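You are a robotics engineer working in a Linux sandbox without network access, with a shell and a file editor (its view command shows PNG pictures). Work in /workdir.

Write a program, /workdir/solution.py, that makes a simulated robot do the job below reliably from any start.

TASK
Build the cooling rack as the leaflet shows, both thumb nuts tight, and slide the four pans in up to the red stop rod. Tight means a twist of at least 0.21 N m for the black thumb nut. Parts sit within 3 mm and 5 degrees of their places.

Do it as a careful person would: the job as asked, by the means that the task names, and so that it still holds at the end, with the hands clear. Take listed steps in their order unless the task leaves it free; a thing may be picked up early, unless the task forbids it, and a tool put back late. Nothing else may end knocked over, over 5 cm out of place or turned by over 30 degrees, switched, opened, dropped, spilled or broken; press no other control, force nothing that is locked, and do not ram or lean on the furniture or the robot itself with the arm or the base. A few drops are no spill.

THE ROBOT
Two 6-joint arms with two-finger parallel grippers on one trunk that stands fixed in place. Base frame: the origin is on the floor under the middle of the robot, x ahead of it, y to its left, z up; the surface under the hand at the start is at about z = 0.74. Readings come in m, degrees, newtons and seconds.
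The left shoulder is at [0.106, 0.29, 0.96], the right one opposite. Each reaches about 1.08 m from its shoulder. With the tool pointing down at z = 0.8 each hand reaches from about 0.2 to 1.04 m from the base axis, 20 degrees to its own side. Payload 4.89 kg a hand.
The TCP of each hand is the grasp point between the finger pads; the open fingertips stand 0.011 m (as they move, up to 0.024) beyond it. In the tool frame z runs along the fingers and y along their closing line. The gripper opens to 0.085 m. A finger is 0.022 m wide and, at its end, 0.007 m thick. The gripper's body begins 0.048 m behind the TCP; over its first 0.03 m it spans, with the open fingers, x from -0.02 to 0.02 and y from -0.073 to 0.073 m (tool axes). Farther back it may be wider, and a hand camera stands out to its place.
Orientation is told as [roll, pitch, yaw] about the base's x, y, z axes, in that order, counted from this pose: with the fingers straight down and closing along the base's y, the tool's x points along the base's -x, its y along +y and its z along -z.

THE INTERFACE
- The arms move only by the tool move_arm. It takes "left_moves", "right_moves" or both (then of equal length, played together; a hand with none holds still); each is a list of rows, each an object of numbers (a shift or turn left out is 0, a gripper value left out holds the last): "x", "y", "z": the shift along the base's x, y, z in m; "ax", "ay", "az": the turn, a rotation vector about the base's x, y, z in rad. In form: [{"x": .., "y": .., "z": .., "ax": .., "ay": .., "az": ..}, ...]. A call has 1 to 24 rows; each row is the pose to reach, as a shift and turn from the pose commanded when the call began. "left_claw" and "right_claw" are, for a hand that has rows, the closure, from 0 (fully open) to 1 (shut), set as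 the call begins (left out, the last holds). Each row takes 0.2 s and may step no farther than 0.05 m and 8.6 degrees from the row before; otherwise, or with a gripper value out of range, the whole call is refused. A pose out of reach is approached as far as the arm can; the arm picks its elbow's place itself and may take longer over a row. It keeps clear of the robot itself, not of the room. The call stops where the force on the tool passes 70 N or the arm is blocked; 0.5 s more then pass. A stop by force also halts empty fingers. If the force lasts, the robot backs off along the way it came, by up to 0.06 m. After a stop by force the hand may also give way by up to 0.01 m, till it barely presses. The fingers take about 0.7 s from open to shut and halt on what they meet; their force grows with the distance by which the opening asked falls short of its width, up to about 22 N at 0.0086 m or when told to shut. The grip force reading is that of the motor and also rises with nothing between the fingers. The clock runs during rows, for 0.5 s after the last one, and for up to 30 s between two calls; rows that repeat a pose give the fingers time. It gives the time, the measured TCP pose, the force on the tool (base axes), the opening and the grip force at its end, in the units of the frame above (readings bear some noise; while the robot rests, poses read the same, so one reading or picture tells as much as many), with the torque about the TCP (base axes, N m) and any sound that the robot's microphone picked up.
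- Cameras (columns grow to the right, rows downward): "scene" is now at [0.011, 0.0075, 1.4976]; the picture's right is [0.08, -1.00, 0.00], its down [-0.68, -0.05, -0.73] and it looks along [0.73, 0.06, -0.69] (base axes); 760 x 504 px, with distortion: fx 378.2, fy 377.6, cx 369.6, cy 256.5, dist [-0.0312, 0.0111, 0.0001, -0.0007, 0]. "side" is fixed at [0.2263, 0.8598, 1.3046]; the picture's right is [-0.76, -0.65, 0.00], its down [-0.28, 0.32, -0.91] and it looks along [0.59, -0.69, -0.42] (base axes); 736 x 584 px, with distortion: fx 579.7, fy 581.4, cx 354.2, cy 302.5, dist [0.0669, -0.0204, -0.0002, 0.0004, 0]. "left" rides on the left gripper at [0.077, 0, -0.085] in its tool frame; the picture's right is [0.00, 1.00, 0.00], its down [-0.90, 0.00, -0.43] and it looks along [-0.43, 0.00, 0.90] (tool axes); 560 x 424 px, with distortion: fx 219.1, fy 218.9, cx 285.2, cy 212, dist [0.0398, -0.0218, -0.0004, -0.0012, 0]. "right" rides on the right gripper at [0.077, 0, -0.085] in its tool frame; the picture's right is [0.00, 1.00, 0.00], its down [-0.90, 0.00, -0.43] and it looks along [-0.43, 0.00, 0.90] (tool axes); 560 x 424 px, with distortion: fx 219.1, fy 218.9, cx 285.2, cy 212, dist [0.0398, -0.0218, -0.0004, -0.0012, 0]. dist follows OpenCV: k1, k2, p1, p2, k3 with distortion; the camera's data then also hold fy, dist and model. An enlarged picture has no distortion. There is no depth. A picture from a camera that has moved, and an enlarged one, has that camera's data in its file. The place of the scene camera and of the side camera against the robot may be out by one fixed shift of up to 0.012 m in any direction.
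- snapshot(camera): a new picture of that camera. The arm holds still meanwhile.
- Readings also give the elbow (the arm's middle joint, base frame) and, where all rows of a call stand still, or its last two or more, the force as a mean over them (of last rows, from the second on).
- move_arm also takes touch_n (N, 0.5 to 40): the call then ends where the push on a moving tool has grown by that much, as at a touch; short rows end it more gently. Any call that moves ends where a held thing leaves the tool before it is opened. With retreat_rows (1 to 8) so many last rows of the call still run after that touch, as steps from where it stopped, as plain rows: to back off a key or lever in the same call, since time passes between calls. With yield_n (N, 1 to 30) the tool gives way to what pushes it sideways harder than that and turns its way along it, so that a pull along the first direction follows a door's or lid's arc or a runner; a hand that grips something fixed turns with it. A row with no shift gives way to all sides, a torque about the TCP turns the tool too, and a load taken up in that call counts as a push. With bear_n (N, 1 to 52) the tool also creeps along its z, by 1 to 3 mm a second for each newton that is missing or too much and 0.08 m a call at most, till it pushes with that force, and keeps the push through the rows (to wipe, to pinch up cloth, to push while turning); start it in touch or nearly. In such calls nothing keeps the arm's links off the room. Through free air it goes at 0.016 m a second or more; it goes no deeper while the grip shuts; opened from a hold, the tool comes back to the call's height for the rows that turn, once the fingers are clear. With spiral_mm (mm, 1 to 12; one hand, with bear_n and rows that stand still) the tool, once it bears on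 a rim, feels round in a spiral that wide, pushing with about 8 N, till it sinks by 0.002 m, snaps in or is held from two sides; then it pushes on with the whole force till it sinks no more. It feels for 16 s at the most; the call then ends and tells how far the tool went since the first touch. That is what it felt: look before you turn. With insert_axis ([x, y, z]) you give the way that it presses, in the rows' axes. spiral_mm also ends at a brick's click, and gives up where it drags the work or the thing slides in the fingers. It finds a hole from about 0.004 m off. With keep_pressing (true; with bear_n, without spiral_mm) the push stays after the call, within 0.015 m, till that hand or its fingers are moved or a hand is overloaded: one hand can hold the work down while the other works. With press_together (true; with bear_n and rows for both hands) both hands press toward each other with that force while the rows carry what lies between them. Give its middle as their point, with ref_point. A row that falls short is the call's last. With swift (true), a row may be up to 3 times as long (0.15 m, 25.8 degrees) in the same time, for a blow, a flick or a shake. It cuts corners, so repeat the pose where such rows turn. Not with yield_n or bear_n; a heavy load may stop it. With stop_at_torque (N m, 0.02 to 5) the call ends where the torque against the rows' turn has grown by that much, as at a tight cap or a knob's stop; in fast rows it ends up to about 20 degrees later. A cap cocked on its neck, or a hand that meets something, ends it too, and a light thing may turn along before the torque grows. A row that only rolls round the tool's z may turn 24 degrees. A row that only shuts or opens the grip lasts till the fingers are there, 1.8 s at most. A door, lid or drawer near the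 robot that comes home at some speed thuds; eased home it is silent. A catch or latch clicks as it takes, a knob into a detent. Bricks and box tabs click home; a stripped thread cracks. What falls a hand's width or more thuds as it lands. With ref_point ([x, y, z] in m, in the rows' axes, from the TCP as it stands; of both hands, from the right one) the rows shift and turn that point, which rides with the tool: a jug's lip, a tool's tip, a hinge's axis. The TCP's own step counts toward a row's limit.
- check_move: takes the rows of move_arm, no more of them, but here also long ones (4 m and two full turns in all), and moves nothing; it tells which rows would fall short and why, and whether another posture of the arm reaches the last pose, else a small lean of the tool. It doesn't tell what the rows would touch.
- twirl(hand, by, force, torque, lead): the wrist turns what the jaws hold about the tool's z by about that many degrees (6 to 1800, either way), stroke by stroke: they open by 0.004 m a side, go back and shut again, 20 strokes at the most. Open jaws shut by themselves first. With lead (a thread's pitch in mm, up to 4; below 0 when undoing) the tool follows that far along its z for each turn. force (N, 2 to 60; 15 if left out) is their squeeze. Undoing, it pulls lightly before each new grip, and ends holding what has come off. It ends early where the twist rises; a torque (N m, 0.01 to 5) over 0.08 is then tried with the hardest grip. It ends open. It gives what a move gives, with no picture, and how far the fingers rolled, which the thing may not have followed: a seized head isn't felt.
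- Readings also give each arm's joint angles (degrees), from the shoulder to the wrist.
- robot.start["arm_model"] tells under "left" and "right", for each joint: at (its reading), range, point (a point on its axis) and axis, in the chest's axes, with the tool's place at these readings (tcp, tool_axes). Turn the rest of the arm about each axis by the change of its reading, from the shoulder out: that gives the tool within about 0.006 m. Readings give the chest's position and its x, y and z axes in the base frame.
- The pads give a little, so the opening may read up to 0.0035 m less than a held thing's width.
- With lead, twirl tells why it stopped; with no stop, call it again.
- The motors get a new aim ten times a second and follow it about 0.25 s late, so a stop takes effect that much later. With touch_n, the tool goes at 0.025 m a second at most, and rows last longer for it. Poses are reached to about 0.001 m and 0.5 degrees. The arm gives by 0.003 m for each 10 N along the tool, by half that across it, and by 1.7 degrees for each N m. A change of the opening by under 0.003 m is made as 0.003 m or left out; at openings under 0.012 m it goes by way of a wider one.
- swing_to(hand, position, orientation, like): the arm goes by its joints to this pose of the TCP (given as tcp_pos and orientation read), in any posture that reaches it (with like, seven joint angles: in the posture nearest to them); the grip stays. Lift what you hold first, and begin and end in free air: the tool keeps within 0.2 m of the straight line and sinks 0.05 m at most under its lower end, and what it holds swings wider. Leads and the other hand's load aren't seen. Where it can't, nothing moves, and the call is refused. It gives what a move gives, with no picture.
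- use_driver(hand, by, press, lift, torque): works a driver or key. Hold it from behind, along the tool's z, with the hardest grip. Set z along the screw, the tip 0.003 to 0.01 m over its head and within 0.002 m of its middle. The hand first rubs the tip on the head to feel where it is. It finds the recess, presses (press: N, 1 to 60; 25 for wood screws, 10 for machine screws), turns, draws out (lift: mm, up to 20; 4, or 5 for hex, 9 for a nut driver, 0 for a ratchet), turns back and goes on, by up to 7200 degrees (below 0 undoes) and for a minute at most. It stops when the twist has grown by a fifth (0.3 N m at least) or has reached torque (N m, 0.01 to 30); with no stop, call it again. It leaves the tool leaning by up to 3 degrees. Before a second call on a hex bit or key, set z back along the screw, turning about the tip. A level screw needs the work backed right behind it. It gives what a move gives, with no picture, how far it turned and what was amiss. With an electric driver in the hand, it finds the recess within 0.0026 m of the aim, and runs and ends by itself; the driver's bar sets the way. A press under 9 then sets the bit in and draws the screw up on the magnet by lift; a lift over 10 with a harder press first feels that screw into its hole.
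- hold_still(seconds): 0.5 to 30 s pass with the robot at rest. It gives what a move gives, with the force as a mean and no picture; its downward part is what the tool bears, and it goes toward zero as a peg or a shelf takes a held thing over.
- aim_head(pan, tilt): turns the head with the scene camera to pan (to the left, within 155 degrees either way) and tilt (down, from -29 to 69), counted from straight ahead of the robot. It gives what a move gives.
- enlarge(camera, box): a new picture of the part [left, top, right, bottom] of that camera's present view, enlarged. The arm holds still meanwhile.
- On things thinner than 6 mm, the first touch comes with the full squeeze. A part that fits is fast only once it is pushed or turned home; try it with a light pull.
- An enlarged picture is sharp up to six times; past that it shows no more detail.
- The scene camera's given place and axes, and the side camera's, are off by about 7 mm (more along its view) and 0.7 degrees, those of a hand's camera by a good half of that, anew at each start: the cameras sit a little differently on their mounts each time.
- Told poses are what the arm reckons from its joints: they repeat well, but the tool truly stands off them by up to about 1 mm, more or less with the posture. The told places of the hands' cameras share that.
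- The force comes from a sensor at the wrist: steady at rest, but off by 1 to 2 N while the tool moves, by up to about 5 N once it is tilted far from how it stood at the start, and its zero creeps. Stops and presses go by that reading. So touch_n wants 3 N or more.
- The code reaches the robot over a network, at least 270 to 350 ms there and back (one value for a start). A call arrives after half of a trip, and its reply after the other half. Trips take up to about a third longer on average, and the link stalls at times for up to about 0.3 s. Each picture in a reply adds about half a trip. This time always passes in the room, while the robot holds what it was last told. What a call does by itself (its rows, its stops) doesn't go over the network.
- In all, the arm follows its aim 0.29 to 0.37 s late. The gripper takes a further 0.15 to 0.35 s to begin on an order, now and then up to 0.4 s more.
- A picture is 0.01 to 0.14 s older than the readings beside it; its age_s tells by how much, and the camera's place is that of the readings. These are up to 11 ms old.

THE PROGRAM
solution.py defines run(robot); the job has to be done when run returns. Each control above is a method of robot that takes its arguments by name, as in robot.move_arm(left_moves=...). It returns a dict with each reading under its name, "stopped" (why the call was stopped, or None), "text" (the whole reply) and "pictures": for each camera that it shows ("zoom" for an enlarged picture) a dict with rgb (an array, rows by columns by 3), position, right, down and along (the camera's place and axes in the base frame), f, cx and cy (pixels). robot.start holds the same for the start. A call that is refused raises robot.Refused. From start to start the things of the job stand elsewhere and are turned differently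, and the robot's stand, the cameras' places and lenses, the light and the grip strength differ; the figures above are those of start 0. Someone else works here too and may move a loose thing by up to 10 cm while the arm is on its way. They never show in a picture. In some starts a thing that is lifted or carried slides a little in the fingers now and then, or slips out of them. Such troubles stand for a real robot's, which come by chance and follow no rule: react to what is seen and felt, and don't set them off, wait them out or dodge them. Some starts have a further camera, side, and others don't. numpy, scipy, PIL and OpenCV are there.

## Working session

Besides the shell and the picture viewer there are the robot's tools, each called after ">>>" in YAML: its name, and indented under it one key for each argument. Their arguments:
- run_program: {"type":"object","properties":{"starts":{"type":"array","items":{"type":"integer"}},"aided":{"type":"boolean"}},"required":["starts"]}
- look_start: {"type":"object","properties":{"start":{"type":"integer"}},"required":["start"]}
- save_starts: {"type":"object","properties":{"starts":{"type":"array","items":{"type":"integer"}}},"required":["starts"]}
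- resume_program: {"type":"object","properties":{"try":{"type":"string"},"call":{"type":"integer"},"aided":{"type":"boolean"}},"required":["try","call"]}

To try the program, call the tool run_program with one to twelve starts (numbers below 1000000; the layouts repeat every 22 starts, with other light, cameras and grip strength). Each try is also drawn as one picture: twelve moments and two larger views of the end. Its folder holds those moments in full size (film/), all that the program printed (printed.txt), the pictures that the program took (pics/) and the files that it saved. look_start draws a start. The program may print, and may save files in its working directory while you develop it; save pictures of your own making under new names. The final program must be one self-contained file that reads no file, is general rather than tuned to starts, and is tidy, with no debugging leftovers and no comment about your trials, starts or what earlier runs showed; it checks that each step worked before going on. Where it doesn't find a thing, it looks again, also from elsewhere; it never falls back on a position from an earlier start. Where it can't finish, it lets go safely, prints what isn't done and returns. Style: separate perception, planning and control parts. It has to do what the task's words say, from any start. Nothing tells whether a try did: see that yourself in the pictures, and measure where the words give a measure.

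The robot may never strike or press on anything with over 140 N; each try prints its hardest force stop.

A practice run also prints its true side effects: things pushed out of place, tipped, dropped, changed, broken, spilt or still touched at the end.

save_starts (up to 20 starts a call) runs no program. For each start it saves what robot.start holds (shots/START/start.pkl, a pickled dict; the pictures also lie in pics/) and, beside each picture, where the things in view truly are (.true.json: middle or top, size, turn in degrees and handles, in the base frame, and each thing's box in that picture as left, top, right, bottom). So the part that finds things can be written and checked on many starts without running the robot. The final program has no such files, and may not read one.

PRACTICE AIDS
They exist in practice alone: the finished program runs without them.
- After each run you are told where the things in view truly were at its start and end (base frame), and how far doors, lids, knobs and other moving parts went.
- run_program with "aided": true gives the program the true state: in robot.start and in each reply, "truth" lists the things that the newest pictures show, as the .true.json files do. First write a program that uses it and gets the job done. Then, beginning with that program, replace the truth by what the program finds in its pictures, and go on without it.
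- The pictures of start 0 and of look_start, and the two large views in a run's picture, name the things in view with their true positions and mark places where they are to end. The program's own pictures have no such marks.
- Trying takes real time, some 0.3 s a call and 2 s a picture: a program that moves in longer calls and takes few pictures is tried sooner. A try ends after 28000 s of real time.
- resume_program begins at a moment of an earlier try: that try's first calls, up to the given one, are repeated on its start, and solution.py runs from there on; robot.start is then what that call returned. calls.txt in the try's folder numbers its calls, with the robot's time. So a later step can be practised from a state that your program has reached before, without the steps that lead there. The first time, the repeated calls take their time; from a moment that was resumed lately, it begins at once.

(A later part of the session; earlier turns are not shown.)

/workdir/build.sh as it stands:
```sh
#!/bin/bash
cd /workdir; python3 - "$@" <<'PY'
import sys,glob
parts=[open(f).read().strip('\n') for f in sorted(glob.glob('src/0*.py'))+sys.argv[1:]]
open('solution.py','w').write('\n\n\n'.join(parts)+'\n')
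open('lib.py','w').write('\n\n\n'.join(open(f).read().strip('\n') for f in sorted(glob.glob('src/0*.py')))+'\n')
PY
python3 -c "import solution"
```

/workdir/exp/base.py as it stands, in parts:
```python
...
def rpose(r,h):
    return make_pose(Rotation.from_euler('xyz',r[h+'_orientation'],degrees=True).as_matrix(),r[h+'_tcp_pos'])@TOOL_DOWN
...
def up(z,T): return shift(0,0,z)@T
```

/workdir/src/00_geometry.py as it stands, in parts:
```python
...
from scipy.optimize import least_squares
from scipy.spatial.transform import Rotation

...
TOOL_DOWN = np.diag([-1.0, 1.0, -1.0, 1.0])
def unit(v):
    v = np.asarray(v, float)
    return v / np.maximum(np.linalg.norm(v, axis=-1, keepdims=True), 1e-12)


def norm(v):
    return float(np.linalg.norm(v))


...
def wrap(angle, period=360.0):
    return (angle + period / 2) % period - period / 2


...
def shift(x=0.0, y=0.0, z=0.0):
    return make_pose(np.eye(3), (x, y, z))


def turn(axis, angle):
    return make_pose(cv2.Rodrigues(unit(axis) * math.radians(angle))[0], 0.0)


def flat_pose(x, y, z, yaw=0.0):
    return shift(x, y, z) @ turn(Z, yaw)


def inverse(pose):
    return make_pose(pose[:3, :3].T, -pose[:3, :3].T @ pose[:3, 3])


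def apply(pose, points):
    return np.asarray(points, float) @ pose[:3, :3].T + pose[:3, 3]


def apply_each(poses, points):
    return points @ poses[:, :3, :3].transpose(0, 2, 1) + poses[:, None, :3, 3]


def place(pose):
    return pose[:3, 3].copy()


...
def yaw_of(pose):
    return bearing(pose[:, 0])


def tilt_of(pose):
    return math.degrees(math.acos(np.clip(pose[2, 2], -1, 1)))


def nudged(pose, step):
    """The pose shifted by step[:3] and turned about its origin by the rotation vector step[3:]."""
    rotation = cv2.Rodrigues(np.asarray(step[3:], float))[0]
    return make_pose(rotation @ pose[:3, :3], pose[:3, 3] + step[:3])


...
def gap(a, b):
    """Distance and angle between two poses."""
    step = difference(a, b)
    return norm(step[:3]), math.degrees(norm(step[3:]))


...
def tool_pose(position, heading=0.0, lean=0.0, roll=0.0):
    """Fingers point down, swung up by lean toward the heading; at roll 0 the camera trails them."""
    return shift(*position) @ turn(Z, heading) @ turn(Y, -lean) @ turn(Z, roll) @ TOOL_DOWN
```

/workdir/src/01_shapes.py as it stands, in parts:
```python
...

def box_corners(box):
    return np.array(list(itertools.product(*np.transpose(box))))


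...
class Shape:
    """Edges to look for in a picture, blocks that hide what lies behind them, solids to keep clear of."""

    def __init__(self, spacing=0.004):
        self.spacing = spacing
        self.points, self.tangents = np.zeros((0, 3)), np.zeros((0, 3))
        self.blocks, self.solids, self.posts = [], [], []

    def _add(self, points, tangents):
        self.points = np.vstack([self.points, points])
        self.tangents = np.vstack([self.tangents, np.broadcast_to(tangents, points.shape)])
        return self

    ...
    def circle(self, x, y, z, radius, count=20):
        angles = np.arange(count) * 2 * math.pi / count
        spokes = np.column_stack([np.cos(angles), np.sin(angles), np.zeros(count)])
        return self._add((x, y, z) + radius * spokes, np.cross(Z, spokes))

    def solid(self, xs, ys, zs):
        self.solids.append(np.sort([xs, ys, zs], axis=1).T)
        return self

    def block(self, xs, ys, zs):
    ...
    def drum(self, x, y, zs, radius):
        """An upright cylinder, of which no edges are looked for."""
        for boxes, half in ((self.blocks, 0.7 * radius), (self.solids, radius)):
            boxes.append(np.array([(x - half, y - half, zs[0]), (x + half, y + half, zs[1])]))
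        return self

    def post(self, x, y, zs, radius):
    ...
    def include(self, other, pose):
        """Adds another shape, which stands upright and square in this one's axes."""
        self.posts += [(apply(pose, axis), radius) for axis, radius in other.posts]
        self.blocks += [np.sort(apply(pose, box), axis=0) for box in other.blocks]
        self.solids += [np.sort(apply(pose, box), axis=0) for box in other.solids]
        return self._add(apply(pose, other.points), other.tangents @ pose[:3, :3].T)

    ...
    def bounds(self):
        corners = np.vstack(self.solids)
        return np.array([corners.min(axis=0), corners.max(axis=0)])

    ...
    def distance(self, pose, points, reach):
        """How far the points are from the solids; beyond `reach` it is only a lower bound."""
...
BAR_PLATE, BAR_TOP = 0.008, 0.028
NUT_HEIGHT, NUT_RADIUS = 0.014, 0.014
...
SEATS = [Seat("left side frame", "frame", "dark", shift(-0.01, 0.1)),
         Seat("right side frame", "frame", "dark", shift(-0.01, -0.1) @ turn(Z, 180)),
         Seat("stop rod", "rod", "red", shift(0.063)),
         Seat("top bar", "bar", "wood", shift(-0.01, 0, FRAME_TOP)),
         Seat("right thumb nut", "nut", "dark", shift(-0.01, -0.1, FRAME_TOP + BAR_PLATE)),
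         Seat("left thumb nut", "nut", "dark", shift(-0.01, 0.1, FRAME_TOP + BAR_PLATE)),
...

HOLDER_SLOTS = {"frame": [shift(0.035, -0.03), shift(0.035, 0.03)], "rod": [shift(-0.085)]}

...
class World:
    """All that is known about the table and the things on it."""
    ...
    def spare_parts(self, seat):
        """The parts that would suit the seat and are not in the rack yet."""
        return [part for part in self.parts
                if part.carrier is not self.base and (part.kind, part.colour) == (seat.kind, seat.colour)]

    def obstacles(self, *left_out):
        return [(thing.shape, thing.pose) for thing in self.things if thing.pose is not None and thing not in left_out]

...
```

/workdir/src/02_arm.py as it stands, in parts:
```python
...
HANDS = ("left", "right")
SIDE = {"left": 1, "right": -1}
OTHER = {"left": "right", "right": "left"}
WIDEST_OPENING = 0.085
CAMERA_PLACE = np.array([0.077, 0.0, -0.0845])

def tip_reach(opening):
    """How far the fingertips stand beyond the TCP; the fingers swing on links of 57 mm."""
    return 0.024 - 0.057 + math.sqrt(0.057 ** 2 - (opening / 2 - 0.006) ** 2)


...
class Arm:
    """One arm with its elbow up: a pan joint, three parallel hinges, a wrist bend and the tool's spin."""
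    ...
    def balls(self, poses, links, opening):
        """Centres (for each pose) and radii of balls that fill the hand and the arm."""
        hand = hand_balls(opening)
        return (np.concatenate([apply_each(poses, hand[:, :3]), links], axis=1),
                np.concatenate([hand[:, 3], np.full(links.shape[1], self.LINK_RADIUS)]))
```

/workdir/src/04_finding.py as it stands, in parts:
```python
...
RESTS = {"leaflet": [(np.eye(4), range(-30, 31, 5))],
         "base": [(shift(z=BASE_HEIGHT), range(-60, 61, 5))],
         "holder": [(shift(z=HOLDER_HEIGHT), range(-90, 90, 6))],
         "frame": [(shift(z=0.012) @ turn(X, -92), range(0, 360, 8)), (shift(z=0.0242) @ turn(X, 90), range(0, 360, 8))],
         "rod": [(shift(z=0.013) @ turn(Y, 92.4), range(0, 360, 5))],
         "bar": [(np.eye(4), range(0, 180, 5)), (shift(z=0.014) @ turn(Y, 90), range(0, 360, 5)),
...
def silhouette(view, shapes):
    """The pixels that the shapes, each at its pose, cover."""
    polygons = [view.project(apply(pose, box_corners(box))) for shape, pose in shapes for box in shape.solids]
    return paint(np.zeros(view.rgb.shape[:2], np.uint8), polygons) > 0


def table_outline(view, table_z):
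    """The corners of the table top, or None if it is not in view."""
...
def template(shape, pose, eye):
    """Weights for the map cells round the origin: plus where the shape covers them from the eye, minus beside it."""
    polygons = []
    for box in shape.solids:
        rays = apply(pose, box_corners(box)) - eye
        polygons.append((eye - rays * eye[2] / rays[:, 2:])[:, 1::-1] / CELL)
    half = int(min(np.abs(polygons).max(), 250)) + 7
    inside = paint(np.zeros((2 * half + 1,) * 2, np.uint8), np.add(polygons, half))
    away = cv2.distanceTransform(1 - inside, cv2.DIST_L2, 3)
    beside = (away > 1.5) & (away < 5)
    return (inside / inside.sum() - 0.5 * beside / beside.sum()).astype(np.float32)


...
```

View /workdir/pics/a.png

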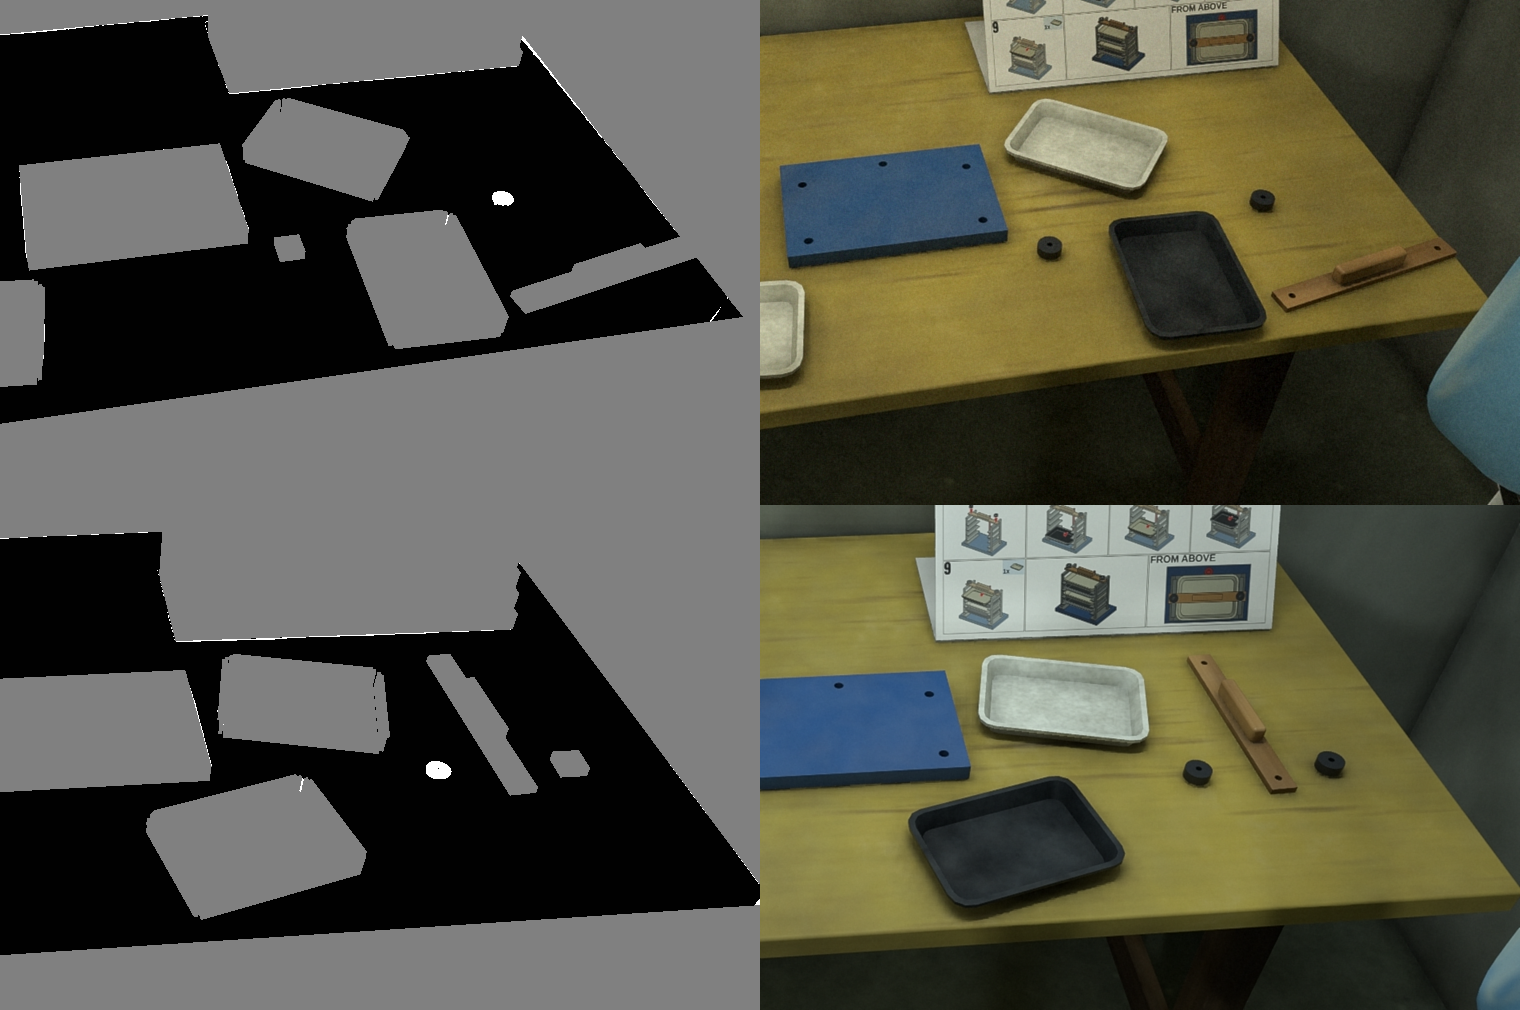

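```bash
cd /workdir && python3 - <<'E'
p='/workdir/src/01_shapes.py'; s=open(p).read()
s=s.replace('''    """Edges to look for in a picture, and blocks that hide what lies behind them, solids to keep clear of."""''','XX')
s=s.replace('''    """Edges to look for in a picture, blocks that hide what lies behind them, solids to keep clear of."""''',
'''    """Edges and hulls to look for in a picture, blocks that hide what lies behind them, solids to keep clear of."""''')
s=s.replace("self.blocks, self.solids, self.posts = [], [], []","self.blocks, self.solids, self.hulls, self.posts = [], [], [], []")
s=s.replace('''        angles = np.arange(count) * 2 * math.pi / count
        spokes = np.column_stack([np.cos(angles), np.sin(angles), np.zeros(count)])
        return self._add((x, y, z) + radius * spokes, np.cross(Z, spokes))
''','''        return self._add((x, y, z) + radius * spokes(count), np.cross(Z, spokes(count)))
''')
s=s.replace('''def box_corners(''','''def spokes(count):
    angles = np.arange(count) * 2 * math.pi / count
    return np.column_stack([np.cos(angles), np.sin(angles), np.zeros(count)])


def box_corners(''')
s=s.replace('''        self.solids.append(np.sort([xs, ys, zs], axis=1).T)
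''','''        self.solids.append(np.sort([xs, ys, zs], axis=1).T)
        self.hulls.append(box_corners(self.solids[-1]))
''')
s=s.replace('''(x + half, y + half, zs[1])]))
''','''(x + half, y + half, zs[1])]))
        self.hulls.append(np.vstack([(x, y, z) + radius * spokes(12) for z in zs]))
''')
s=s.replace('''        return self._add(apply(pose, other.points)''','''        self.hulls += [apply(pose, hull) for hull in other.hulls]
        return self._add(apply(pose, other.points)''')
s=s.replace('"rod": [shift(-0.085)]','"rod": [shift(-0.085, -0.005)]')
open(p,'w').write(s)
p='/workdir/src/04_finding.py'; s=open(p).read()
s=s.replace("apply(pose, box_corners(box))) for shape, pose in shapes for box in shape.solids]","apply(pose, hull)) for shape, pose in shapes for hull in shape.hulls]")
s=s.replace('''    for box in shape.solids:
        rays = apply(pose, box_corners(box)) - eye''','''    for hull in shape.hulls:
        rays = apply(pose, hull) - eye''').replace("np.abs(polygons).max()","np.abs(np.vstack(polygons)).max()").replace("np.add(polygons, half)","[polygon + half for polygon in polygons]")
open(p,'w').write(s)
p='/workdir/src/02_arm.py'; s=open(p).read()
s=s.replace("CAMERA_PLACE = np.array([0.077, 0.0, -0.0845])","CAMERA_PLACE = np.array([0.077, 0.0, -0.085])")
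open(p,'w').write(s)
E
cat > src/05_planning.py <<'E'
# ======================================================================================
# Planning: grasps, the legs by which a part gets to its seat, and clear routes
# ======================================================================================

# The tool's pose in the part's axes, the part's width there, and the opening to come with.
Grasp = namedtuple("Grasp", "pose width opening cost")
# A pose at which a part is taken or left. Free travel begins or ends at that pose shifted by `entry`.
Station = namedtuple("Station", "kind pose entry cost")
# One hand at a station, with the grasp of that index; `twin` is the part's symmetry that it makes use of.
Stance = namedtuple("Stance", "cost hand index grasp twin station")
# One carry, with the stance of the hand that takes over if it ends in the air.
Leg = namedtuple("Leg", "pick put taker")
# A part in a hand; `grip` is the part's pose in the tool's axes.
Hold = namedtuple("Hold", "hand part grip grasp")
# A way to turn a nut: by one hand, from the first heading down to the last.
Stroke = namedtuple("Stroke", "hand grasp first last")

STAND_OFF = 0.06
FINGER_HALF = 0.011
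PAN_WALL_LEAN, PAN_FLOAT = 22.6, 0.007


def pinch(tip, heading, lean, roll, width, play, cost=0.0, axes=np.eye(4)):
    """The grasp whose fingertips end at `tip`."""
    return Grasp(axes @ tool_pose(tip, heading, lean, roll) @ shift(z=-tip_reach(width)), width, width + play, cost)


def corner_drop(lean):
    """How far the corner of a leaning finger reaches below the middle of its tip."""
    return FINGER_HALF * abs(math.sin(math.radians(lean)))


def frame_grasps():
    """By the top rail near either end; a lying frame also across two ledges, from either face."""
    grasps = [Grasp(tool_pose((x, 0, 0.177), heading, lean), 0.012, 0.03, abs(lean - 30) / 30)
              for x, heading in ((-0.035, 0), (0.035, 180)) for lean in (15, 30, 45)]
    for lean, heading in itertools.product((0, 25), (0, 180)):
        grasps += [pinch((0, 0, depth + corner_drop(lean)), heading, lean, 0, width, 0.014, 3, shift(z=z) @ turn(X, angle))
                   for angle, z, depth, width in ((90, 0.0858, 0.007, 0.0405), (-90, 0.0918, -0.02, 0.0525))]
    return grasps


def rod_grasps():
    """Deep in the fingers near the top; a lying rod with the fingertips."""
    grasps = [Grasp(tool_pose((0, 0, 0.155), 0, lean), 0.012, 0.03, abs(lean - 45) / 30) for lean in (35, 45, 55)]
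    return grasps + [pinch((0.005 - corner_drop(90 - lean), 0, z), 0, lean, roll, 0.012, 0.02, 3)
                     for z, lean in ((0.15, 60), (0.06, 90), (0.06, 115)) for roll in (0, 180)]


def bar_grasps():
    """By the handle; a bar on its side or back by whatever faces up."""
    grasps = [pinch((0, y, BAR_PLATE + 0.0025 + corner_drop(lean)), 90, lean, 0, 0.016, 0.02, abs(lean - 25) / 40 - 30 * y)
              for y, lean in ((0, 15), (0, 30), (0, 42), (-0.025, 30))]
    for lean, heading in itertools.product((0, 25), (90, -90)):
        grasps += [pinch((0, y, depth + corner_drop(lean)), heading, lean, 0, 0.028, 0.016, 3, shift(z=0.014) @ turn(Y, angle))
                   for angle, y, depth in ((90, -0.03, -0.011), (90, 0.03, -0.011), (180, -0.03, -0.004))]
    return grasps


def nut_grasps():
    return [pinch((0, 0, 0.0026 + corner_drop(lean)), 0, lean, 0, 2 * NUT_RADIUS, 0.012, (lean / 25) ** 2)
            for lean in (0, 15, 22, 30)]


def pan_grasps():
    """By the middle of a long or a short wall, with the fingers sloping as the wall does."""
    return [pinch((-wall, 0, 0.0055), 0, PAN_WALL_LEAN, roll, 0.004, 0.014, cost, turn(Z, yaw))
            for wall, yaw, cost in ((0.0574, 0, 0), (0.0845, 90, 1)) for roll in (90, -90)]


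GRASPS = {"frame": frame_grasps(), "rod": rod_grasps(), "bar": bar_grasps(), "nut": nut_grasps(), "pan": pan_grasps()}
TWINS = {kind: np.array([turn(Z, 360 * k / count) for k in range(count)])
         for kind, count in (("frame", 1), ("rod", 24), ("bar", 2), ("nut", 24), ("pan", 2))}
ENTRIES = {"frame": 0.03 * Z, "rod": 0.03 * Z, "bar": 0.035 * Z, "nut": 0.026 * Z, "pan": PAN_FLOAT * Z - 0.15 * X}
LIFT = 0.035 * Z


def stance_tool(stance, part_pose=None):
    return (stance.station.pose if part_pose is None else part_pose) @ stance.twin @ stance.grasp.pose


def backed(tool, distance=STAND_OFF):
    return tool @ shift(z=-distance)


def look_pose(target, distance, heading, lean, roll):
    """A tool pose from which the hand's camera sees the target beside the fingers."""
    return tool_pose(target, heading, lean, roll) @ shift(*(distance * (0.12 * X - Z) - CAMERA_PLACE))


def swing_and_twist(pose):
    """Splits a pose's rotation into a swing (a level rotation vector) after a twist about z."""
    axis = np.cross(Z, pose[:3, 2])
    swing = unit(axis) * math.atan2(norm(axis), pose[2, 2])
    return swing, yaw_of(nudged(pose, np.concatenate([np.zeros(3), -swing])))


def sweep(start, goal, vias, long_way):
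    """Closely spaced poses along the vias; the turning is done between the first via and the last."""
    corners = np.array([place(start), *vias, place(goal)])
    (swing, twist), (last_swing, last_twist) = swing_and_twist(start), swing_and_twist(goal)
    change = wrap(last_twist - twist)
    change -= math.copysign(360, change) * long_way
    lengths = np.linalg.norm(np.diff(corners, axis=0), axis=1) + 1e-6
    turning = lengths * ([0, *[1] * (len(vias) - 1), 0] if len(vias) > 1 else 1)
    turning /= turning.sum()
    angle = math.hypot(change, math.degrees(norm(last_swing - swing)))
    times = np.concatenate([[0], np.cumsum(np.maximum(lengths / 0.01, turning * angle / 3))])
    ticks = np.linspace(0, times[-1], math.ceil(times[-1]) + 1)
    shares = np.interp(ticks, times, np.concatenate([[0], np.cumsum(turning)]))[:, None]
    poses = np.tile(np.eye(4), (len(ticks), 1, 1))
    poses[:, :3, 3] = np.column_stack([np.interp(ticks, times, column) for column in corners.T])
    poses[:, :3, :3] = (Rotation.from_rotvec(swing + shares * (last_swing - swing))
                        * Rotation.from_rotvec(np.radians(twist + shares * change) * Z)).as_matrix()
    return poses


def detours(start, goal):
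    """Lists of via points between two places: over or in front of what is in the way, then at random."""
    def length(vias):
        return np.linalg.norm(np.diff([start, *vias, goal], axis=0), axis=1).sum()

    top, front = max(start[2], goal[2]), min(start[0], goal[0])
    regular = [[(x0, start[1], z), (x1, goal[1], z)]
               for z in (min(start[2], goal[2]), top, top + 0.03, top + 0.08, top + 0.15, top + 0.24)
               for x in (front, front - 0.08, front - 0.18)
               for x0, x1 in ((x, x), (start[0], x), (x, goal[0]), (start[0], goal[0]))]
    scatter = np.random.default_rng(0).normal((-0.05, 0, 0.05), 0.09, (120, 2, 3))
    return [[], *sorted(set(map(tuple, regular)), key=length), *sorted((start, goal) + scatter, key=length)]


class Planner:
    """Works out what the arms can reach without touching anything. `tools` holds the hands' present poses."""

    MARGIN = 0.015

    def __init__(self, world, arms, tools):
        self.world, self.arms, self.tools = world, arms, tools

    def room(self, centres, radii, left_out):
        """For each set of balls, its distance from the table and from the things on it."""
        world = self.world
        (front, right), (_, left) = world.table_outline.min(axis=0), world.table_outline.max(axis=0)
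        to_table = np.maximum(centres[..., 2] - world.table_z, front - centres[..., 0])
        to_sides = np.minimum(centres[..., 1] - right, left - centres[..., 1]) + 0.35
        to_things = np.min([shape.distance(pose, centres, radii + 2 * self.MARGIN)
                            for shape, pose in world.obstacles(*left_out)] + [to_sides], axis=0)
        return (to_table - radii).min(axis=1), (to_things - radii).min(axis=1)

    def body(self, hand, poses, opening):
        arm = self.arms[hand]
        return arm.balls(poses, arm.posture(poses).links, opening)

    def apart(self, body, other):
        """For each pose of a body, its distance from all poses of another."""
        distances = cdist(body[0].reshape(-1, 3), other[0].reshape(-1, 3)) - np.tile(other[1], len(other[0]))
        return (distances.min(axis=1).reshape(len(body[0]), -1) - body[1]).min(axis=1)

    def clearance(self, hand, poses, opening, hold=None):
        """For each tool pose, the distance of the arm, the hand and its load from everything else."""
        left_out = [hold.part] if hold else []
        bodies = [self.body(hand, poses, opening)]
        if hold:
            skin = apply(hold.grip, hold.part.shape.skin)
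            bodies.append((apply_each(poses, skin), np.zeros(len(skin))))
        other = self.body(OTHER[hand], self.tools[OTHER[hand]][None], 0.03)
        return np.min([[*self.room(*body, left_out), self.apart(body, other)] for body in bodies], axis=(0, 1))

    def reaches(self, hand, poses, ease=6):
        posture = self.arms[hand].posture(np.asarray(poses))
        return posture.ease.min() > min(ease, max(0.5, posture.ease[0] - 1)) and np.all(np.abs(np.diff(posture.spin)) < 90)

    def route(self, hand, start, goal, opening, hold=None):
        """Closely spaced tool poses from the start to the goal, or None. An upright load stays upright."""
        if not self.reaches(hand, [goal]):
            return None
        upright = hold and max(tilt_of(start @ hold.grip), tilt_of(goal @ hold.grip)) < 45
        guide = hold.grip if upright else TOOL_DOWN
        at_ends = self.clearance(hand, np.array([start, goal]), opening, hold) - 0.002
        for vias, long_way in itertools.product(detours(place(start @ guide), place(goal @ guide)), (False, True)):
            poses = sweep(start @ guide, goal @ guide, vias, long_way) @ inverse(guide)
            if self.reaches(hand, poses):
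                growth = 0.001 * np.arange(len(poses))
                needed = np.minimum(np.minimum(at_ends[0] + growth, at_ends[1] + growth[::-1]), self.MARGIN)
                if all(np.all(self.clearance(hand, poses[::step], opening, hold) > needed[::step]) for step in (5, 1)):
                    return poses
        return None

    def ratings(self, hand, tools, grasp, part, entries):
        """How awkward it is to come to each of the tool poses and to leave it again; infinite if it cannot be done."""
        trials = np.stack([tools, backed(tools, STAND_OFF / 3), backed(tools), tools], axis=1)
        trials[:, 3, :3, 3] += entries
        posture = self.arms[hand].posture(trials.reshape(-1, 4, 4))
        ease, spin = posture.ease.reshape(-1, 4), posture.spin.reshape(-1, 4)
        fine = np.flatnonzero((ease.min(axis=1) > 10) & (np.ptp(spin, axis=1) < 90))
        costs = np.full(len(tools), np.inf)
        if len(fine):
            body = self.body(hand, trials[fine].reshape(-1, 4, 4), grasp.opening)
            to_table, to_things = (room.reshape(-1, 4).min(axis=1) for room in self.room(*body, [part]))
            cost = (grasp.cost + (np.maximum(45 - ease[fine].min(axis=1), 0) / 15) ** 2 + np.abs(spin[fine, 0]) / 300
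                    + (np.maximum(0.02 - to_things, 0) / 0.01) ** 2)
            costs[fine] = np.where(np.minimum(to_table, to_things) > 0.0005, cost, np.inf)
        return costs

    def stances(self, part, grasps, stations):
        """For each station, the ways of holding the part there."""
        twins, found = TWINS[part.kind], [[] for _ in stations]
        poses = np.concatenate([station.pose @ twins for station in stations])
        entries = np.repeat([station.entry for station in stations], len(twins), axis=0)
        for hand, (index, grasp) in itertools.product(HANDS, enumerate(grasps)):
            costs = self.ratings(hand, poses @ grasp.pose, grasp, part, entries).reshape(len(stations), -1)
            for station, row, stances in zip(stations, costs, found):
                stances += [Stance(row[k], hand, index, grasp, twins[k], station)
                            for k in np.argsort(row)[:4] if np.isfinite(row[k])]
        return found

    def clear_poses(self, part, poses):
        skin = part.shape.skin
        _, to_things = self.room(apply_each(np.array(poses), skin), np.zeros(len(skin)), [part])
        return [pose for pose, room in zip(poses, to_things) if room > self.MARGIN]

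    def table_stations(self, part, goal):
        """Free spots on the table at which to set the part down, nearest to its way first."""
        world, front = self.world, self.world.table_outline[:, 0].min()
        poses = [flat_pose(x, y, world.table_z, yaw) @ RESTS[part.kind][0][0]
                 for x in np.arange(front + 0.085, front + 0.3, 0.03) for y in np.arange(-0.54, 0.55, 0.03)
                 for yaw in ((0,) if part.kind == "nut" else (0, 45, 90, 135))]
        poses = [pose for pose in self.clear_poses(part, poses)
                 if min(map(world.from_edge, apply(pose, box_corners(part.shape.bounds)))) > 0.005]
        stations = [Station("table", pose, LIFT, 6 + 3 * (gap(part.pose, pose)[0] + gap(pose, goal)[0])) for pose in poses]
        return sorted(stations, key=lambda station: station.cost)[:150]

    def air_stations(self, part, tilts):
        """Poses in front of the rack at which the part can go from one hand to the other."""
        world, stations = self.world, []
        centred = shift(*-part.shape.bounds.mean(axis=0))
        for (back, height), (axis, tilt) in itertools.product(((0.2, 0.16), (0.26, 0.24)), tilts):
            poses = [flat_pose(world.base.pose[0, 3] - back, 0, world.table_z + height, yaw) @ turn(axis, tilt) @ centred
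                     for yaw in range(0, 360, 45)]
            stations += [Station("air", pose, 0 * Z, 8 + 5 * height + abs(tilt) / 90) for pose in self.clear_poses(part, poses)]
        return stations

    def waypoints(self, part, goal):
        """Ever longer lists of stations at which to change the grasp."""
        yield []
        stations = self.air_stations(part, [(X, 0)]) if part.kind in HOLDER_SLOTS else self.table_stations(part, goal)
        yield stations
        yield stations + self.air_stations(part, list(itertools.product((X, Y), (45, -45, 90, -90, 135))))

    def can_pass(self, giver, taker):
        if giver.station.kind == "table":
            return True
        if giver.hand == taker.hand:
            return False
        bodies = [self.body(stance.hand, np.array([stance_tool(stance), backed(stance_tool(stance))]), stance.grasp.opening)
                  for stance in (giver, taker)]
        return self.apart(*[(centres, 1.3 * radii) for centres, radii in bodies]).min() > 0.008

    def onward(self, ends, groups):
        """For each hand and grasp: the least cost of getting the part home, where to bring it next, and who takes over."""
        best = {}

        def offer(cost, put, taker):
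            if cost < best.get((put.hand, put.index), (np.inf,))[0]:
                best[put.hand, put.index] = cost, put, taker

        for end in ends:
            offer(end.cost, end, None)
        for group in groups * 2:
            takers = sorted(((taker.cost + best[taker.hand, taker.index][0], taker) for taker in group
                             if (taker.hand, taker.index) in best), key=lambda entry: entry[0])[:12]
            for giver, (cost, taker) in itertools.product(group, takers):
                cost += giver.cost + giver.station.cost
                if cost < best.get((giver.hand, giver.index), (np.inf,))[0] and self.can_pass(giver, taker):
                    offer(cost, giver, taker)
        return best

    def can_carry(self, part, pick, put):
        tool, hand, grasp = stance_tool(pick), pick.hand, pick.grasp
        hold = Hold(hand, part, inverse(grasp.pose), grasp)
        return (self.route(hand, self.tools[hand], backed(tool), grasp.opening) is not None
                and self.route(hand, shift(*pick.station.entry) @ tool, shift(*put.station.entry) @ stance_tool(put),
                               grasp.width, hold) is not None)

    def next_leg(self, part, goal, way_out=LIFT, hold=None):
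        """The cost of the whole way to the seat at `goal` and its first leg; None if there is no way."""
        grasps = GRASPS[part.kind] + ([hold.grasp._replace(pose=inverse(hold.grip))] if hold else [])
        picks, ends = self.stances(part, grasps, [Station("start", part.pose, way_out, 0),
                                                  Station("seat", goal, ENTRIES[part.kind], 0)])
        for stations in self.waypoints(part, goal):
            best = self.onward(ends, self.stances(part, grasps, stations) if stations else [])
            if hold and (hold.hand, len(grasps) - 1) in best:
                cost, put, taker = best[hold.hand, len(grasps) - 1]
                return cost, Leg(None, put, taker)
            options = [(pick.cost + best[pick.hand, pick.index][0], Leg(pick, *best[pick.hand, pick.index][1:]))
                       for pick in picks if not hold and (pick.hand, pick.index) in best]
            for cost, leg in sorted(options, key=lambda option: option[0])[:6]:
                if self.can_carry(part, leg.pick, leg.put):
                    return cost, leg
        return None

    def stroke(self, nut, pose):
        """The handiest way to turn a nut that sits at the pose; None if there is none."""
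        headings, options = np.arange(-360, 361, 5), []
        for hand, grasp in itertools.product(HANDS, GRASPS["nut"]):
            tools = np.array([pose @ turn(Z, heading) @ grasp.pose for heading in headings])
            posture = self.arms[hand].posture(shift(z=0.02) @ tools)
            _, room = self.room(*self.body(hand, tools, grasp.opening), [nut])
            runs, count = ndimage.label((posture.ease > 16) & (room > 0.0005))
            for run in (headings[runs == label + 1] for label in range(count)):
                span = min(np.ptp(run), 300 if grasp.cost == 0 else 140)
                if span >= 40:
                    options.append((600 / span + grasp.cost, Stroke(hand, grasp, run.mean() + span / 2, run.mean() - span / 2)))
        return min(options, key=lambda option: option[0])[1] if options else None
E
sed -i 's/^from scipy.spatial.transform/from scipy.spatial.distance import cdist\nfrom scipy.spatial.transform/' src/00_geometry.py
./build.sh exp/base.py; export OMP_NUM_THREADS=1; python3 t6.py $(seq 0 10) > /tmp/a & python3 t6.py $(seq 11 21) >/tmp/b; wait; cat /tmp/a /tmp/b | grep -c X
cat > t7.py <<'E'
from dev import *
import sys
st=pickle.load(open('shots/0/start.pkl','rb')); A={h:Arm(h,st) for h in HANDS}
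def load(s):
    w=World(); w.table_outline,P=pickle.load(open(f'shots/{s}/world.pkl','rb'))
    for t,p in zip(w.things,P): t.pose=p
    return w,Planner(w,A,{h:tool_pose((.4,.76*SIDE[h],1.0)) for h in HANDS})
def ease(x): return '%d'%A[x.hand].posture(stance_tool(x)[None]).ease[0]
def chain(w,pl,part,seat):
    goal=w.base.pose@seat.pose; hold=None; out=''
    for k in range(4):
        r=pl.next_leg(part,goal,hold=hold)
        if r is None: return out+'FAIL'
        c,leg=r; out+='%s%d[%.0f|%s>%s]'%(leg.put.hand[0].upper(),leg.put.index,c,ease(leg.pick) if leg.pick else '',ease(leg.put))
        part.pose=leg.put.station.pose; kind=leg.put.station.kind
        if hold and pl.route(hold.hand,last,shift(*leg.put.station.entry)@stance_tool(leg.put),hold.grasp.width,hold) is None: out+='NOROUTE'
        if kind=='seat': return out
        out+=kind[0]
        hold=Hold(leg.taker.hand,part,inverse(leg.taker.grasp.pose),leg.taker.grasp) if kind=='air' else None; last=stance_tool(leg.taker)
    return out+'LOOP'
if __name__=='__main__':
  for s in map(int,sys.argv[1:]):
    w,pl=load(s); t0=time.time(); out=[]
    for seat in SEATS:
        goal=w.base.pose@seat.pose
        part=min(w.spare_parts(seat),key=lambda p:(pl.next_leg(p,goal) or [1e9])[0])
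        out.append(seat.kind[0]+':'+chain(w,pl,part,seat)); part.carrier,part.slot,part.pose=w.base,seat.pose,goal
        if seat.kind=='nut':
            k=pl.stroke(part,goal); out.append('(%s %.0f %d)'%(k.hand[0],k.grasp.cost**.5*25,k.first-k.last) if k else 'NOSTROKE')
    print(s,'%.0fs'%(time.time()-t0),' '.join(out),flush=True)
E
python3 t7.py $(seq 0 10) > /tmp/a & python3 t7.py $(seq 11 21) >/tmp/b; wait; cat /tmp/a /tmp/b
```

```text
0
0 6s f:L1[1|59>74] f:L1[10|58>50]aR14[0|>68] r:L1[0|57>56] b:R2[2|55>38] n:R1[3|58>46] (r 15 140) n:R3[6|59>35] (l 0 300) p:FAIL p:FAIL p:FAIL p:FAIL
1 6s f:L1[1|72>56] f:L1[9|70>50]aR14[0|>74] r:R1[0|48>60] b:R1[1|56>48] n:R0[2|67>43] (r 0 300) n:R1[3|66>47] (r 15 140) p:FAIL p:FAIL p:FAIL p:FAIL
2 7s f:L1[1|74>71] f:L1[9|71>50]aR14[0|>71] r:L1[0|58>53] b:R1[1|58>36] n:R1[3|55>52] (r 0 300) n:R2[5|45>32] (l 0 300) p:FAIL p:FAIL p:FAIL p:FAIL
3 7s f:L1[1|72>71] f:L1[9|70>50]aR14[0|>71] r:L1[0|58>53] b:R1[2|50>36] n:R1[3|56>51] (r 0 300) n:L2[3|42>60] (l 0 300) p:FAIL p:FAIL p:FAIL p:FAIL
4 6s f:L1[1|71>64] f:L1[9|69>50]aR14[0|>76] r:L1[1|57>35] b:R1[1|55>46] n:R1[3|60>45] (r 0 300) n:R1[4|51>40] (l 22 135) p:FAIL p:FAIL p:FAIL p:FAIL
5 6s f:L1[1|70>68] f:L1[9|70>50]aR14[0|>74] r:L1[0|61>46] b:R1[1|48>42] n:R1[3|50>56] (r 0 300) n:R2[4|50>43] (l 15 140) p:FAIL p:FAIL p:FAIL p:FAIL
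6 6s f:L1[1|70>74] f:L1[9|68>50]aR14[0|>68] r:L1[0|49>56] b:R2[2|54>38] n:R1[3|50>46] (r 15 140) n:R3[6|61>35] (l 0 300) p:FAIL p:FAIL p:FAIL p:FAIL
7 6s f:L1[1|70>68] f:L1[9|69>50]aR14[0|>74] r:L1[0|48>45] b:R1[1|61>41] n:R1[3|50>56] (r 0 300) n:R2[4|57>43] (l 15 140) p:FAIL p:FAIL p:FAIL p:FAIL
8 6s f:L1[1|66>68] f:L1[9|65>50]aR14[0|>74] r:L1[0|48>46] b:R1[1|48>42] n:R1[3|56>56] (r 0 300) n:R2[4|58>43] (l 15 140) p:FAIL p:FAIL p:FAIL p:FAIL
9 5s f:L1[1|67>52] f:L1[9|65>50]aR14[0|>70] r:L2[5|52>21] b:R2[2|55>33] n:R1[3|52>45] (r 15 140) n:R2[5|62>35] (l 30 110) p:FAIL p:FAIL p:FAIL p:FAIL
10 6s f:L1[1|65>68] f:L1[9|64>50]aR14[0|>74] r:L1[0|55>46] b:R1[1|62>42] n:R1[3|61>56] (r 0 300) n:R2[4|44>43] (l 15 140) p:FAIL p:FAIL p:FAIL p:FAIL
11 6s f:L1[1|73>71] f:L1[9|75>50]aR14[0|>71] r:L1[0|55>53] b:R1[1|65>36] n:R1[3|59>52] (r 0 300) n:R2[5|59>32] (l 0 300) p:FAIL p:FAIL p:FAIL p:FAIL
12 6s f:L1[1|73>64] f:L1[9|76>50]aR14[0|>76] r:R1[0|39>57] b:R1[1|53>46] n:R1[3|66>45] (r 0 300) n:R1[4|67>40] (l 22 135) p:FAIL p:FAIL p:FAIL p:FAIL
13 6s f:L1[1|59>68] f:L1[9|59>50]aR14[0|>74] r:L1[0|46>46] b:R1[1|50>42] n:R1[3|62>56] (r 0 300) n:R2[4|62>43] (l 15 140) p:FAIL p:FAIL p:FAIL p:FAIL
14 6s f:L1[1|75>68] f:L1[9|72>50]aR14[0|>74] r:L1[0|55>46] b:R1[1|57>41] n:R1[3|47>56] (r 0 300) n:R2[4|54>43] (l 15 140) p:FAIL p:FAIL p:FAIL p:FAIL
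15 6s f:L1[1|72>64] f:L1[9|72>50]aR14[0|>76] r:L1[1|60>35] b:R1[1|62>46] n:R1[3|66>45] (r 0 300) n:R1[4|67>40] (l 22 135) p:FAIL p:FAIL p:FAIL p:FAIL
16 5s f:L1[1|65>44] f:L1[9|63>50]aR14[0|>72] r:R1[0|53>53] b:R2[2|54>36] n:R1[3|62>48] (r 0 300) n:R2[4|57>43] (r 22 110) p:FAIL p:FAIL p:FAIL p:FAIL
17 6s f:L1[1|61>64] f:L1[9|64>50]aR14[0|>76] r:L1[1|48>35] b:R1[1|58>46] n:R1[3|61>45] (r 0 300) n:R1[4|44>40] (l 22 135) p:FAIL p:FAIL p:FAIL p:FAIL
18 6s f:L1[1|62>74] f:L1[9|60>50]aR14[0|>68] r:L1[0|52>56] b:R2[2|44>38] n:R1[3|67>46] (r 15 140) n:R3[6|61>35] (l 0 300) p:FAIL p:FAIL p:FAIL p:FAIL
19 6s f:L1[1|53>71] f:L1[9|53>50]aR14[0|>71] r:L1[0|43>53] b:R1[2|50>36] n:R1[3|64>51] (r 0 300) n:R2[5|52>32] (l 0 300) p:FAIL p:FAIL p:FAIL p:FAIL
20 6s f:L1[1|59>68] f:L1[9|57>50]aR14[0|>74] r:L1[0|53>45] b:R1[1|59>41] n:R1[3|64>56] (r 0 300) n:R2[4|67>43] (l 15 140) p:FAIL p:FAIL p:FAIL p:FAIL
21 6s f:L1[1|72>68] f:L1[9|71>50]aR14[0|>74] r:L1[0|59>46] b:R1[1|59>42] n:R1[3|53>56] (r 0 300) n:R2[4|63>43] (l 15 140) p:FAIL p:FAIL p:FAIL p:FAIL
```

```bash
cd /workdir; python3 - <<'E'
p='/workdir/src/05_planning.py'; s=open(p).read()
s=s.replace("pinch((-wall, 0, 0.0055), 0, PAN_WALL_LEAN, roll, 0.004, 0.014,","pinch((-wall, 0, 0.007), 0, PAN_WALL_LEAN, roll, 0.004, 0.012,").replace("((0.0574, 0, 0), (0.0845, 90, 1))","((0.0578, 0, 0), (0.0849, 90, 1))")
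open(p,'w').write(s)
E
./build.sh exp/base.py; export OMP_NUM_THREADS=1; python3 - <<'E'
from dev import *
st=pickle.load(open('shots/0/start.pkl','rb')); A={h:Arm(h,st) for h in HANDS}
l=pickle.load(open('runs/006_start0/log.pkl','rb'))[-1]
for h in HANDS:
    p=A[h].posture(rpose(l['read'],h)[None]); print(h,l['read'][h+'_joint angles'],p.ease,p.spin,p.links[0,-1],l['read'][h+'_elbow'])
print(l['read']['text'][-300:])
E
python3 t7.py $(seq 0 10) > /tmp/a & python3 t7.py $(seq 11 21) >/tmp/b; wait; cat /tmp/a /tmp/b | sed 's/ f:.*) p:/ p:/'; grep -h -o "\['[^]]*'\]" runs/0*/printed.txt | sed 's/[0-9.]\+/N/g' | sort | uniq -c | sort -rn | cut -c1-300 | head -12
```

```text
left [7.7, 18.1, 0.0, 108.3, 185.0, 75.2, -8.5] [55.73] [8.53] [0.19 0.4  1.36] [0.19, 0.395, 1.364]
right [14.9, 60.9, 0.0, 26.2, 94.3, 65.9, -73.7] [24.35] [-73.71] [ 0.42 -0.32  1.17] [0.4169, -0.318, 1.1671]
.0]
chest position: [-0.0001, 0.0001, 0.9601]
chest axes: [[1.0, 0.0, 0.0], [0.0, 1.0, 0.0], [0.0, 0.0, 1.0]]
head pan, tilt: [4.4, 43.3]
stopped in row 14 (right hand): the force on the tool changed by as much as was asked; the commanded pose now lies on the row's line, as far along as the tool got
0 2s p:L1[0|59>63] p:R0[1|64>59] p:L1[1|59>68] p:L1[1|45>71]
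1 3s p:L1[1|40>42] p:R0[1|61>71] p:L2[10|55>50]tR0[1|46>74] p:R0[1|58>75]
2 3s p:L1[0|52>60] p:R0[1|50>62] p:L2[10|55>53]tL1[1|63>65] p:R1[2|34>63]
3 3s p:L1[0|57>60] p:R0[1|61>62] p:L1[1|62>65] p:L1[1|51>65]
4 2s p:L1[1|57>52] p:R1[1|57>68] p:R0[1|57>71] p:R0[0|61>74]
5 3s p:L1[0|43>56] p:R0[1|53>66] p:L2[10|51>65]tL0[1|53>59] p:R1[0|51>66]
6 2s p:L1[1|54>63] p:R0[1|62>59] p:L0[5|30>66] p:L1[1|55>71]
7 3s p:L1[0|50>56] p:L1[1|50>59] p:L2[10|53>62]tL1[0|60>59] p:R0[1|61>71]
8 2s p:L1[0|44>56] p:R0[1|55>66] p:L1[1|60>59] p:R0[1|66>71]
9 3s p:R0[1|44>60] p:R1[1|51>63] p:L2[11|55>57]tR0[1|60>66] p:R0[0|57>66]
10 2s p:L1[0|47>56] p:R1[1|56>66] p:L1[3|55>60] p:L0[0|57>57]
11 2s p:L1[1|57>60] p:R0[1|62>63] p:L1[1|54>65] p:L1[1|46>65]
12 2s p:R0[0|57>65] p:R0[1|61>68] p:L0[2|53>51] p:R0[1|57>74]
13 2s p:L1[0|50>56] p:L1[1|55>59] p:L1[1|57>59] p:R0[1|64>71]
14 2s p:L0[1|47>56] p:R0[1|61>66] p:L1[1|40>59] p:R1[1|37>66]
15 2s p:L1[0|46>52] p:L1[1|51>52] p:L1[1|59>50] p:R0[1|63>74]
16 2s p:R0[1|48>62] p:R0[1|59>65] p:L1[3|48>20] p:R1[1|57>70]
17 2s p:L1[0|48>52] p:R1[1|54>68] p:L0[3|24>50] p:R0[0|58>74]
18 3s p:L1[1|66>63] p:R0[1|44>59] p:L2[10|53>60]tL1[1|60>68] p:R0[1|60>57]
19 2s p:L1[0|50>60] p:R0[1|58>63] p:L1[1|58>65] p:R1[1|33>63]
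20 2s p:L1[0|55>56] p:R0[1|56>66] p:L0[1|39>59] p:R0[1|60>71]
21 3s p:R0[0|57>63] p:R0[1|63>66] p:L2[10|57>52]tL1[1|62>59] p:R0[1|60>71]
      3 ['right hand out of reach, approached as far as the arm can: row N (row N: the arm would meet the other arm; short by N m and N degrees)']
      3 ['fingers rolled: N', 'strokes: N']
      3 ['fingers rolled: N', 'strokes: N', 'stopped: the jaws are shut, and hold nothing']
      2 ['left hand out of reach, approached as far as the arm can: row N (row N: the arm would meet the other arm; short by N m and N degrees)']
      1 ['stopped', 'text', 't', 'left_tcp_pos', 'left_orientation', 'left_force', 'left_moment', 'left_width', 'left_finger_force', 'left_joint angles', 'left_elbow', 'right_tcp_pos', 'right_orientation', 'right_force', 'right_moment', 'right_width', 'right_finger_force', 'right_joint angles', 'rig
      1 ['stopped in row N (left hand): the torque grew by the amount asked; the commanded pose is now the measured one']
```

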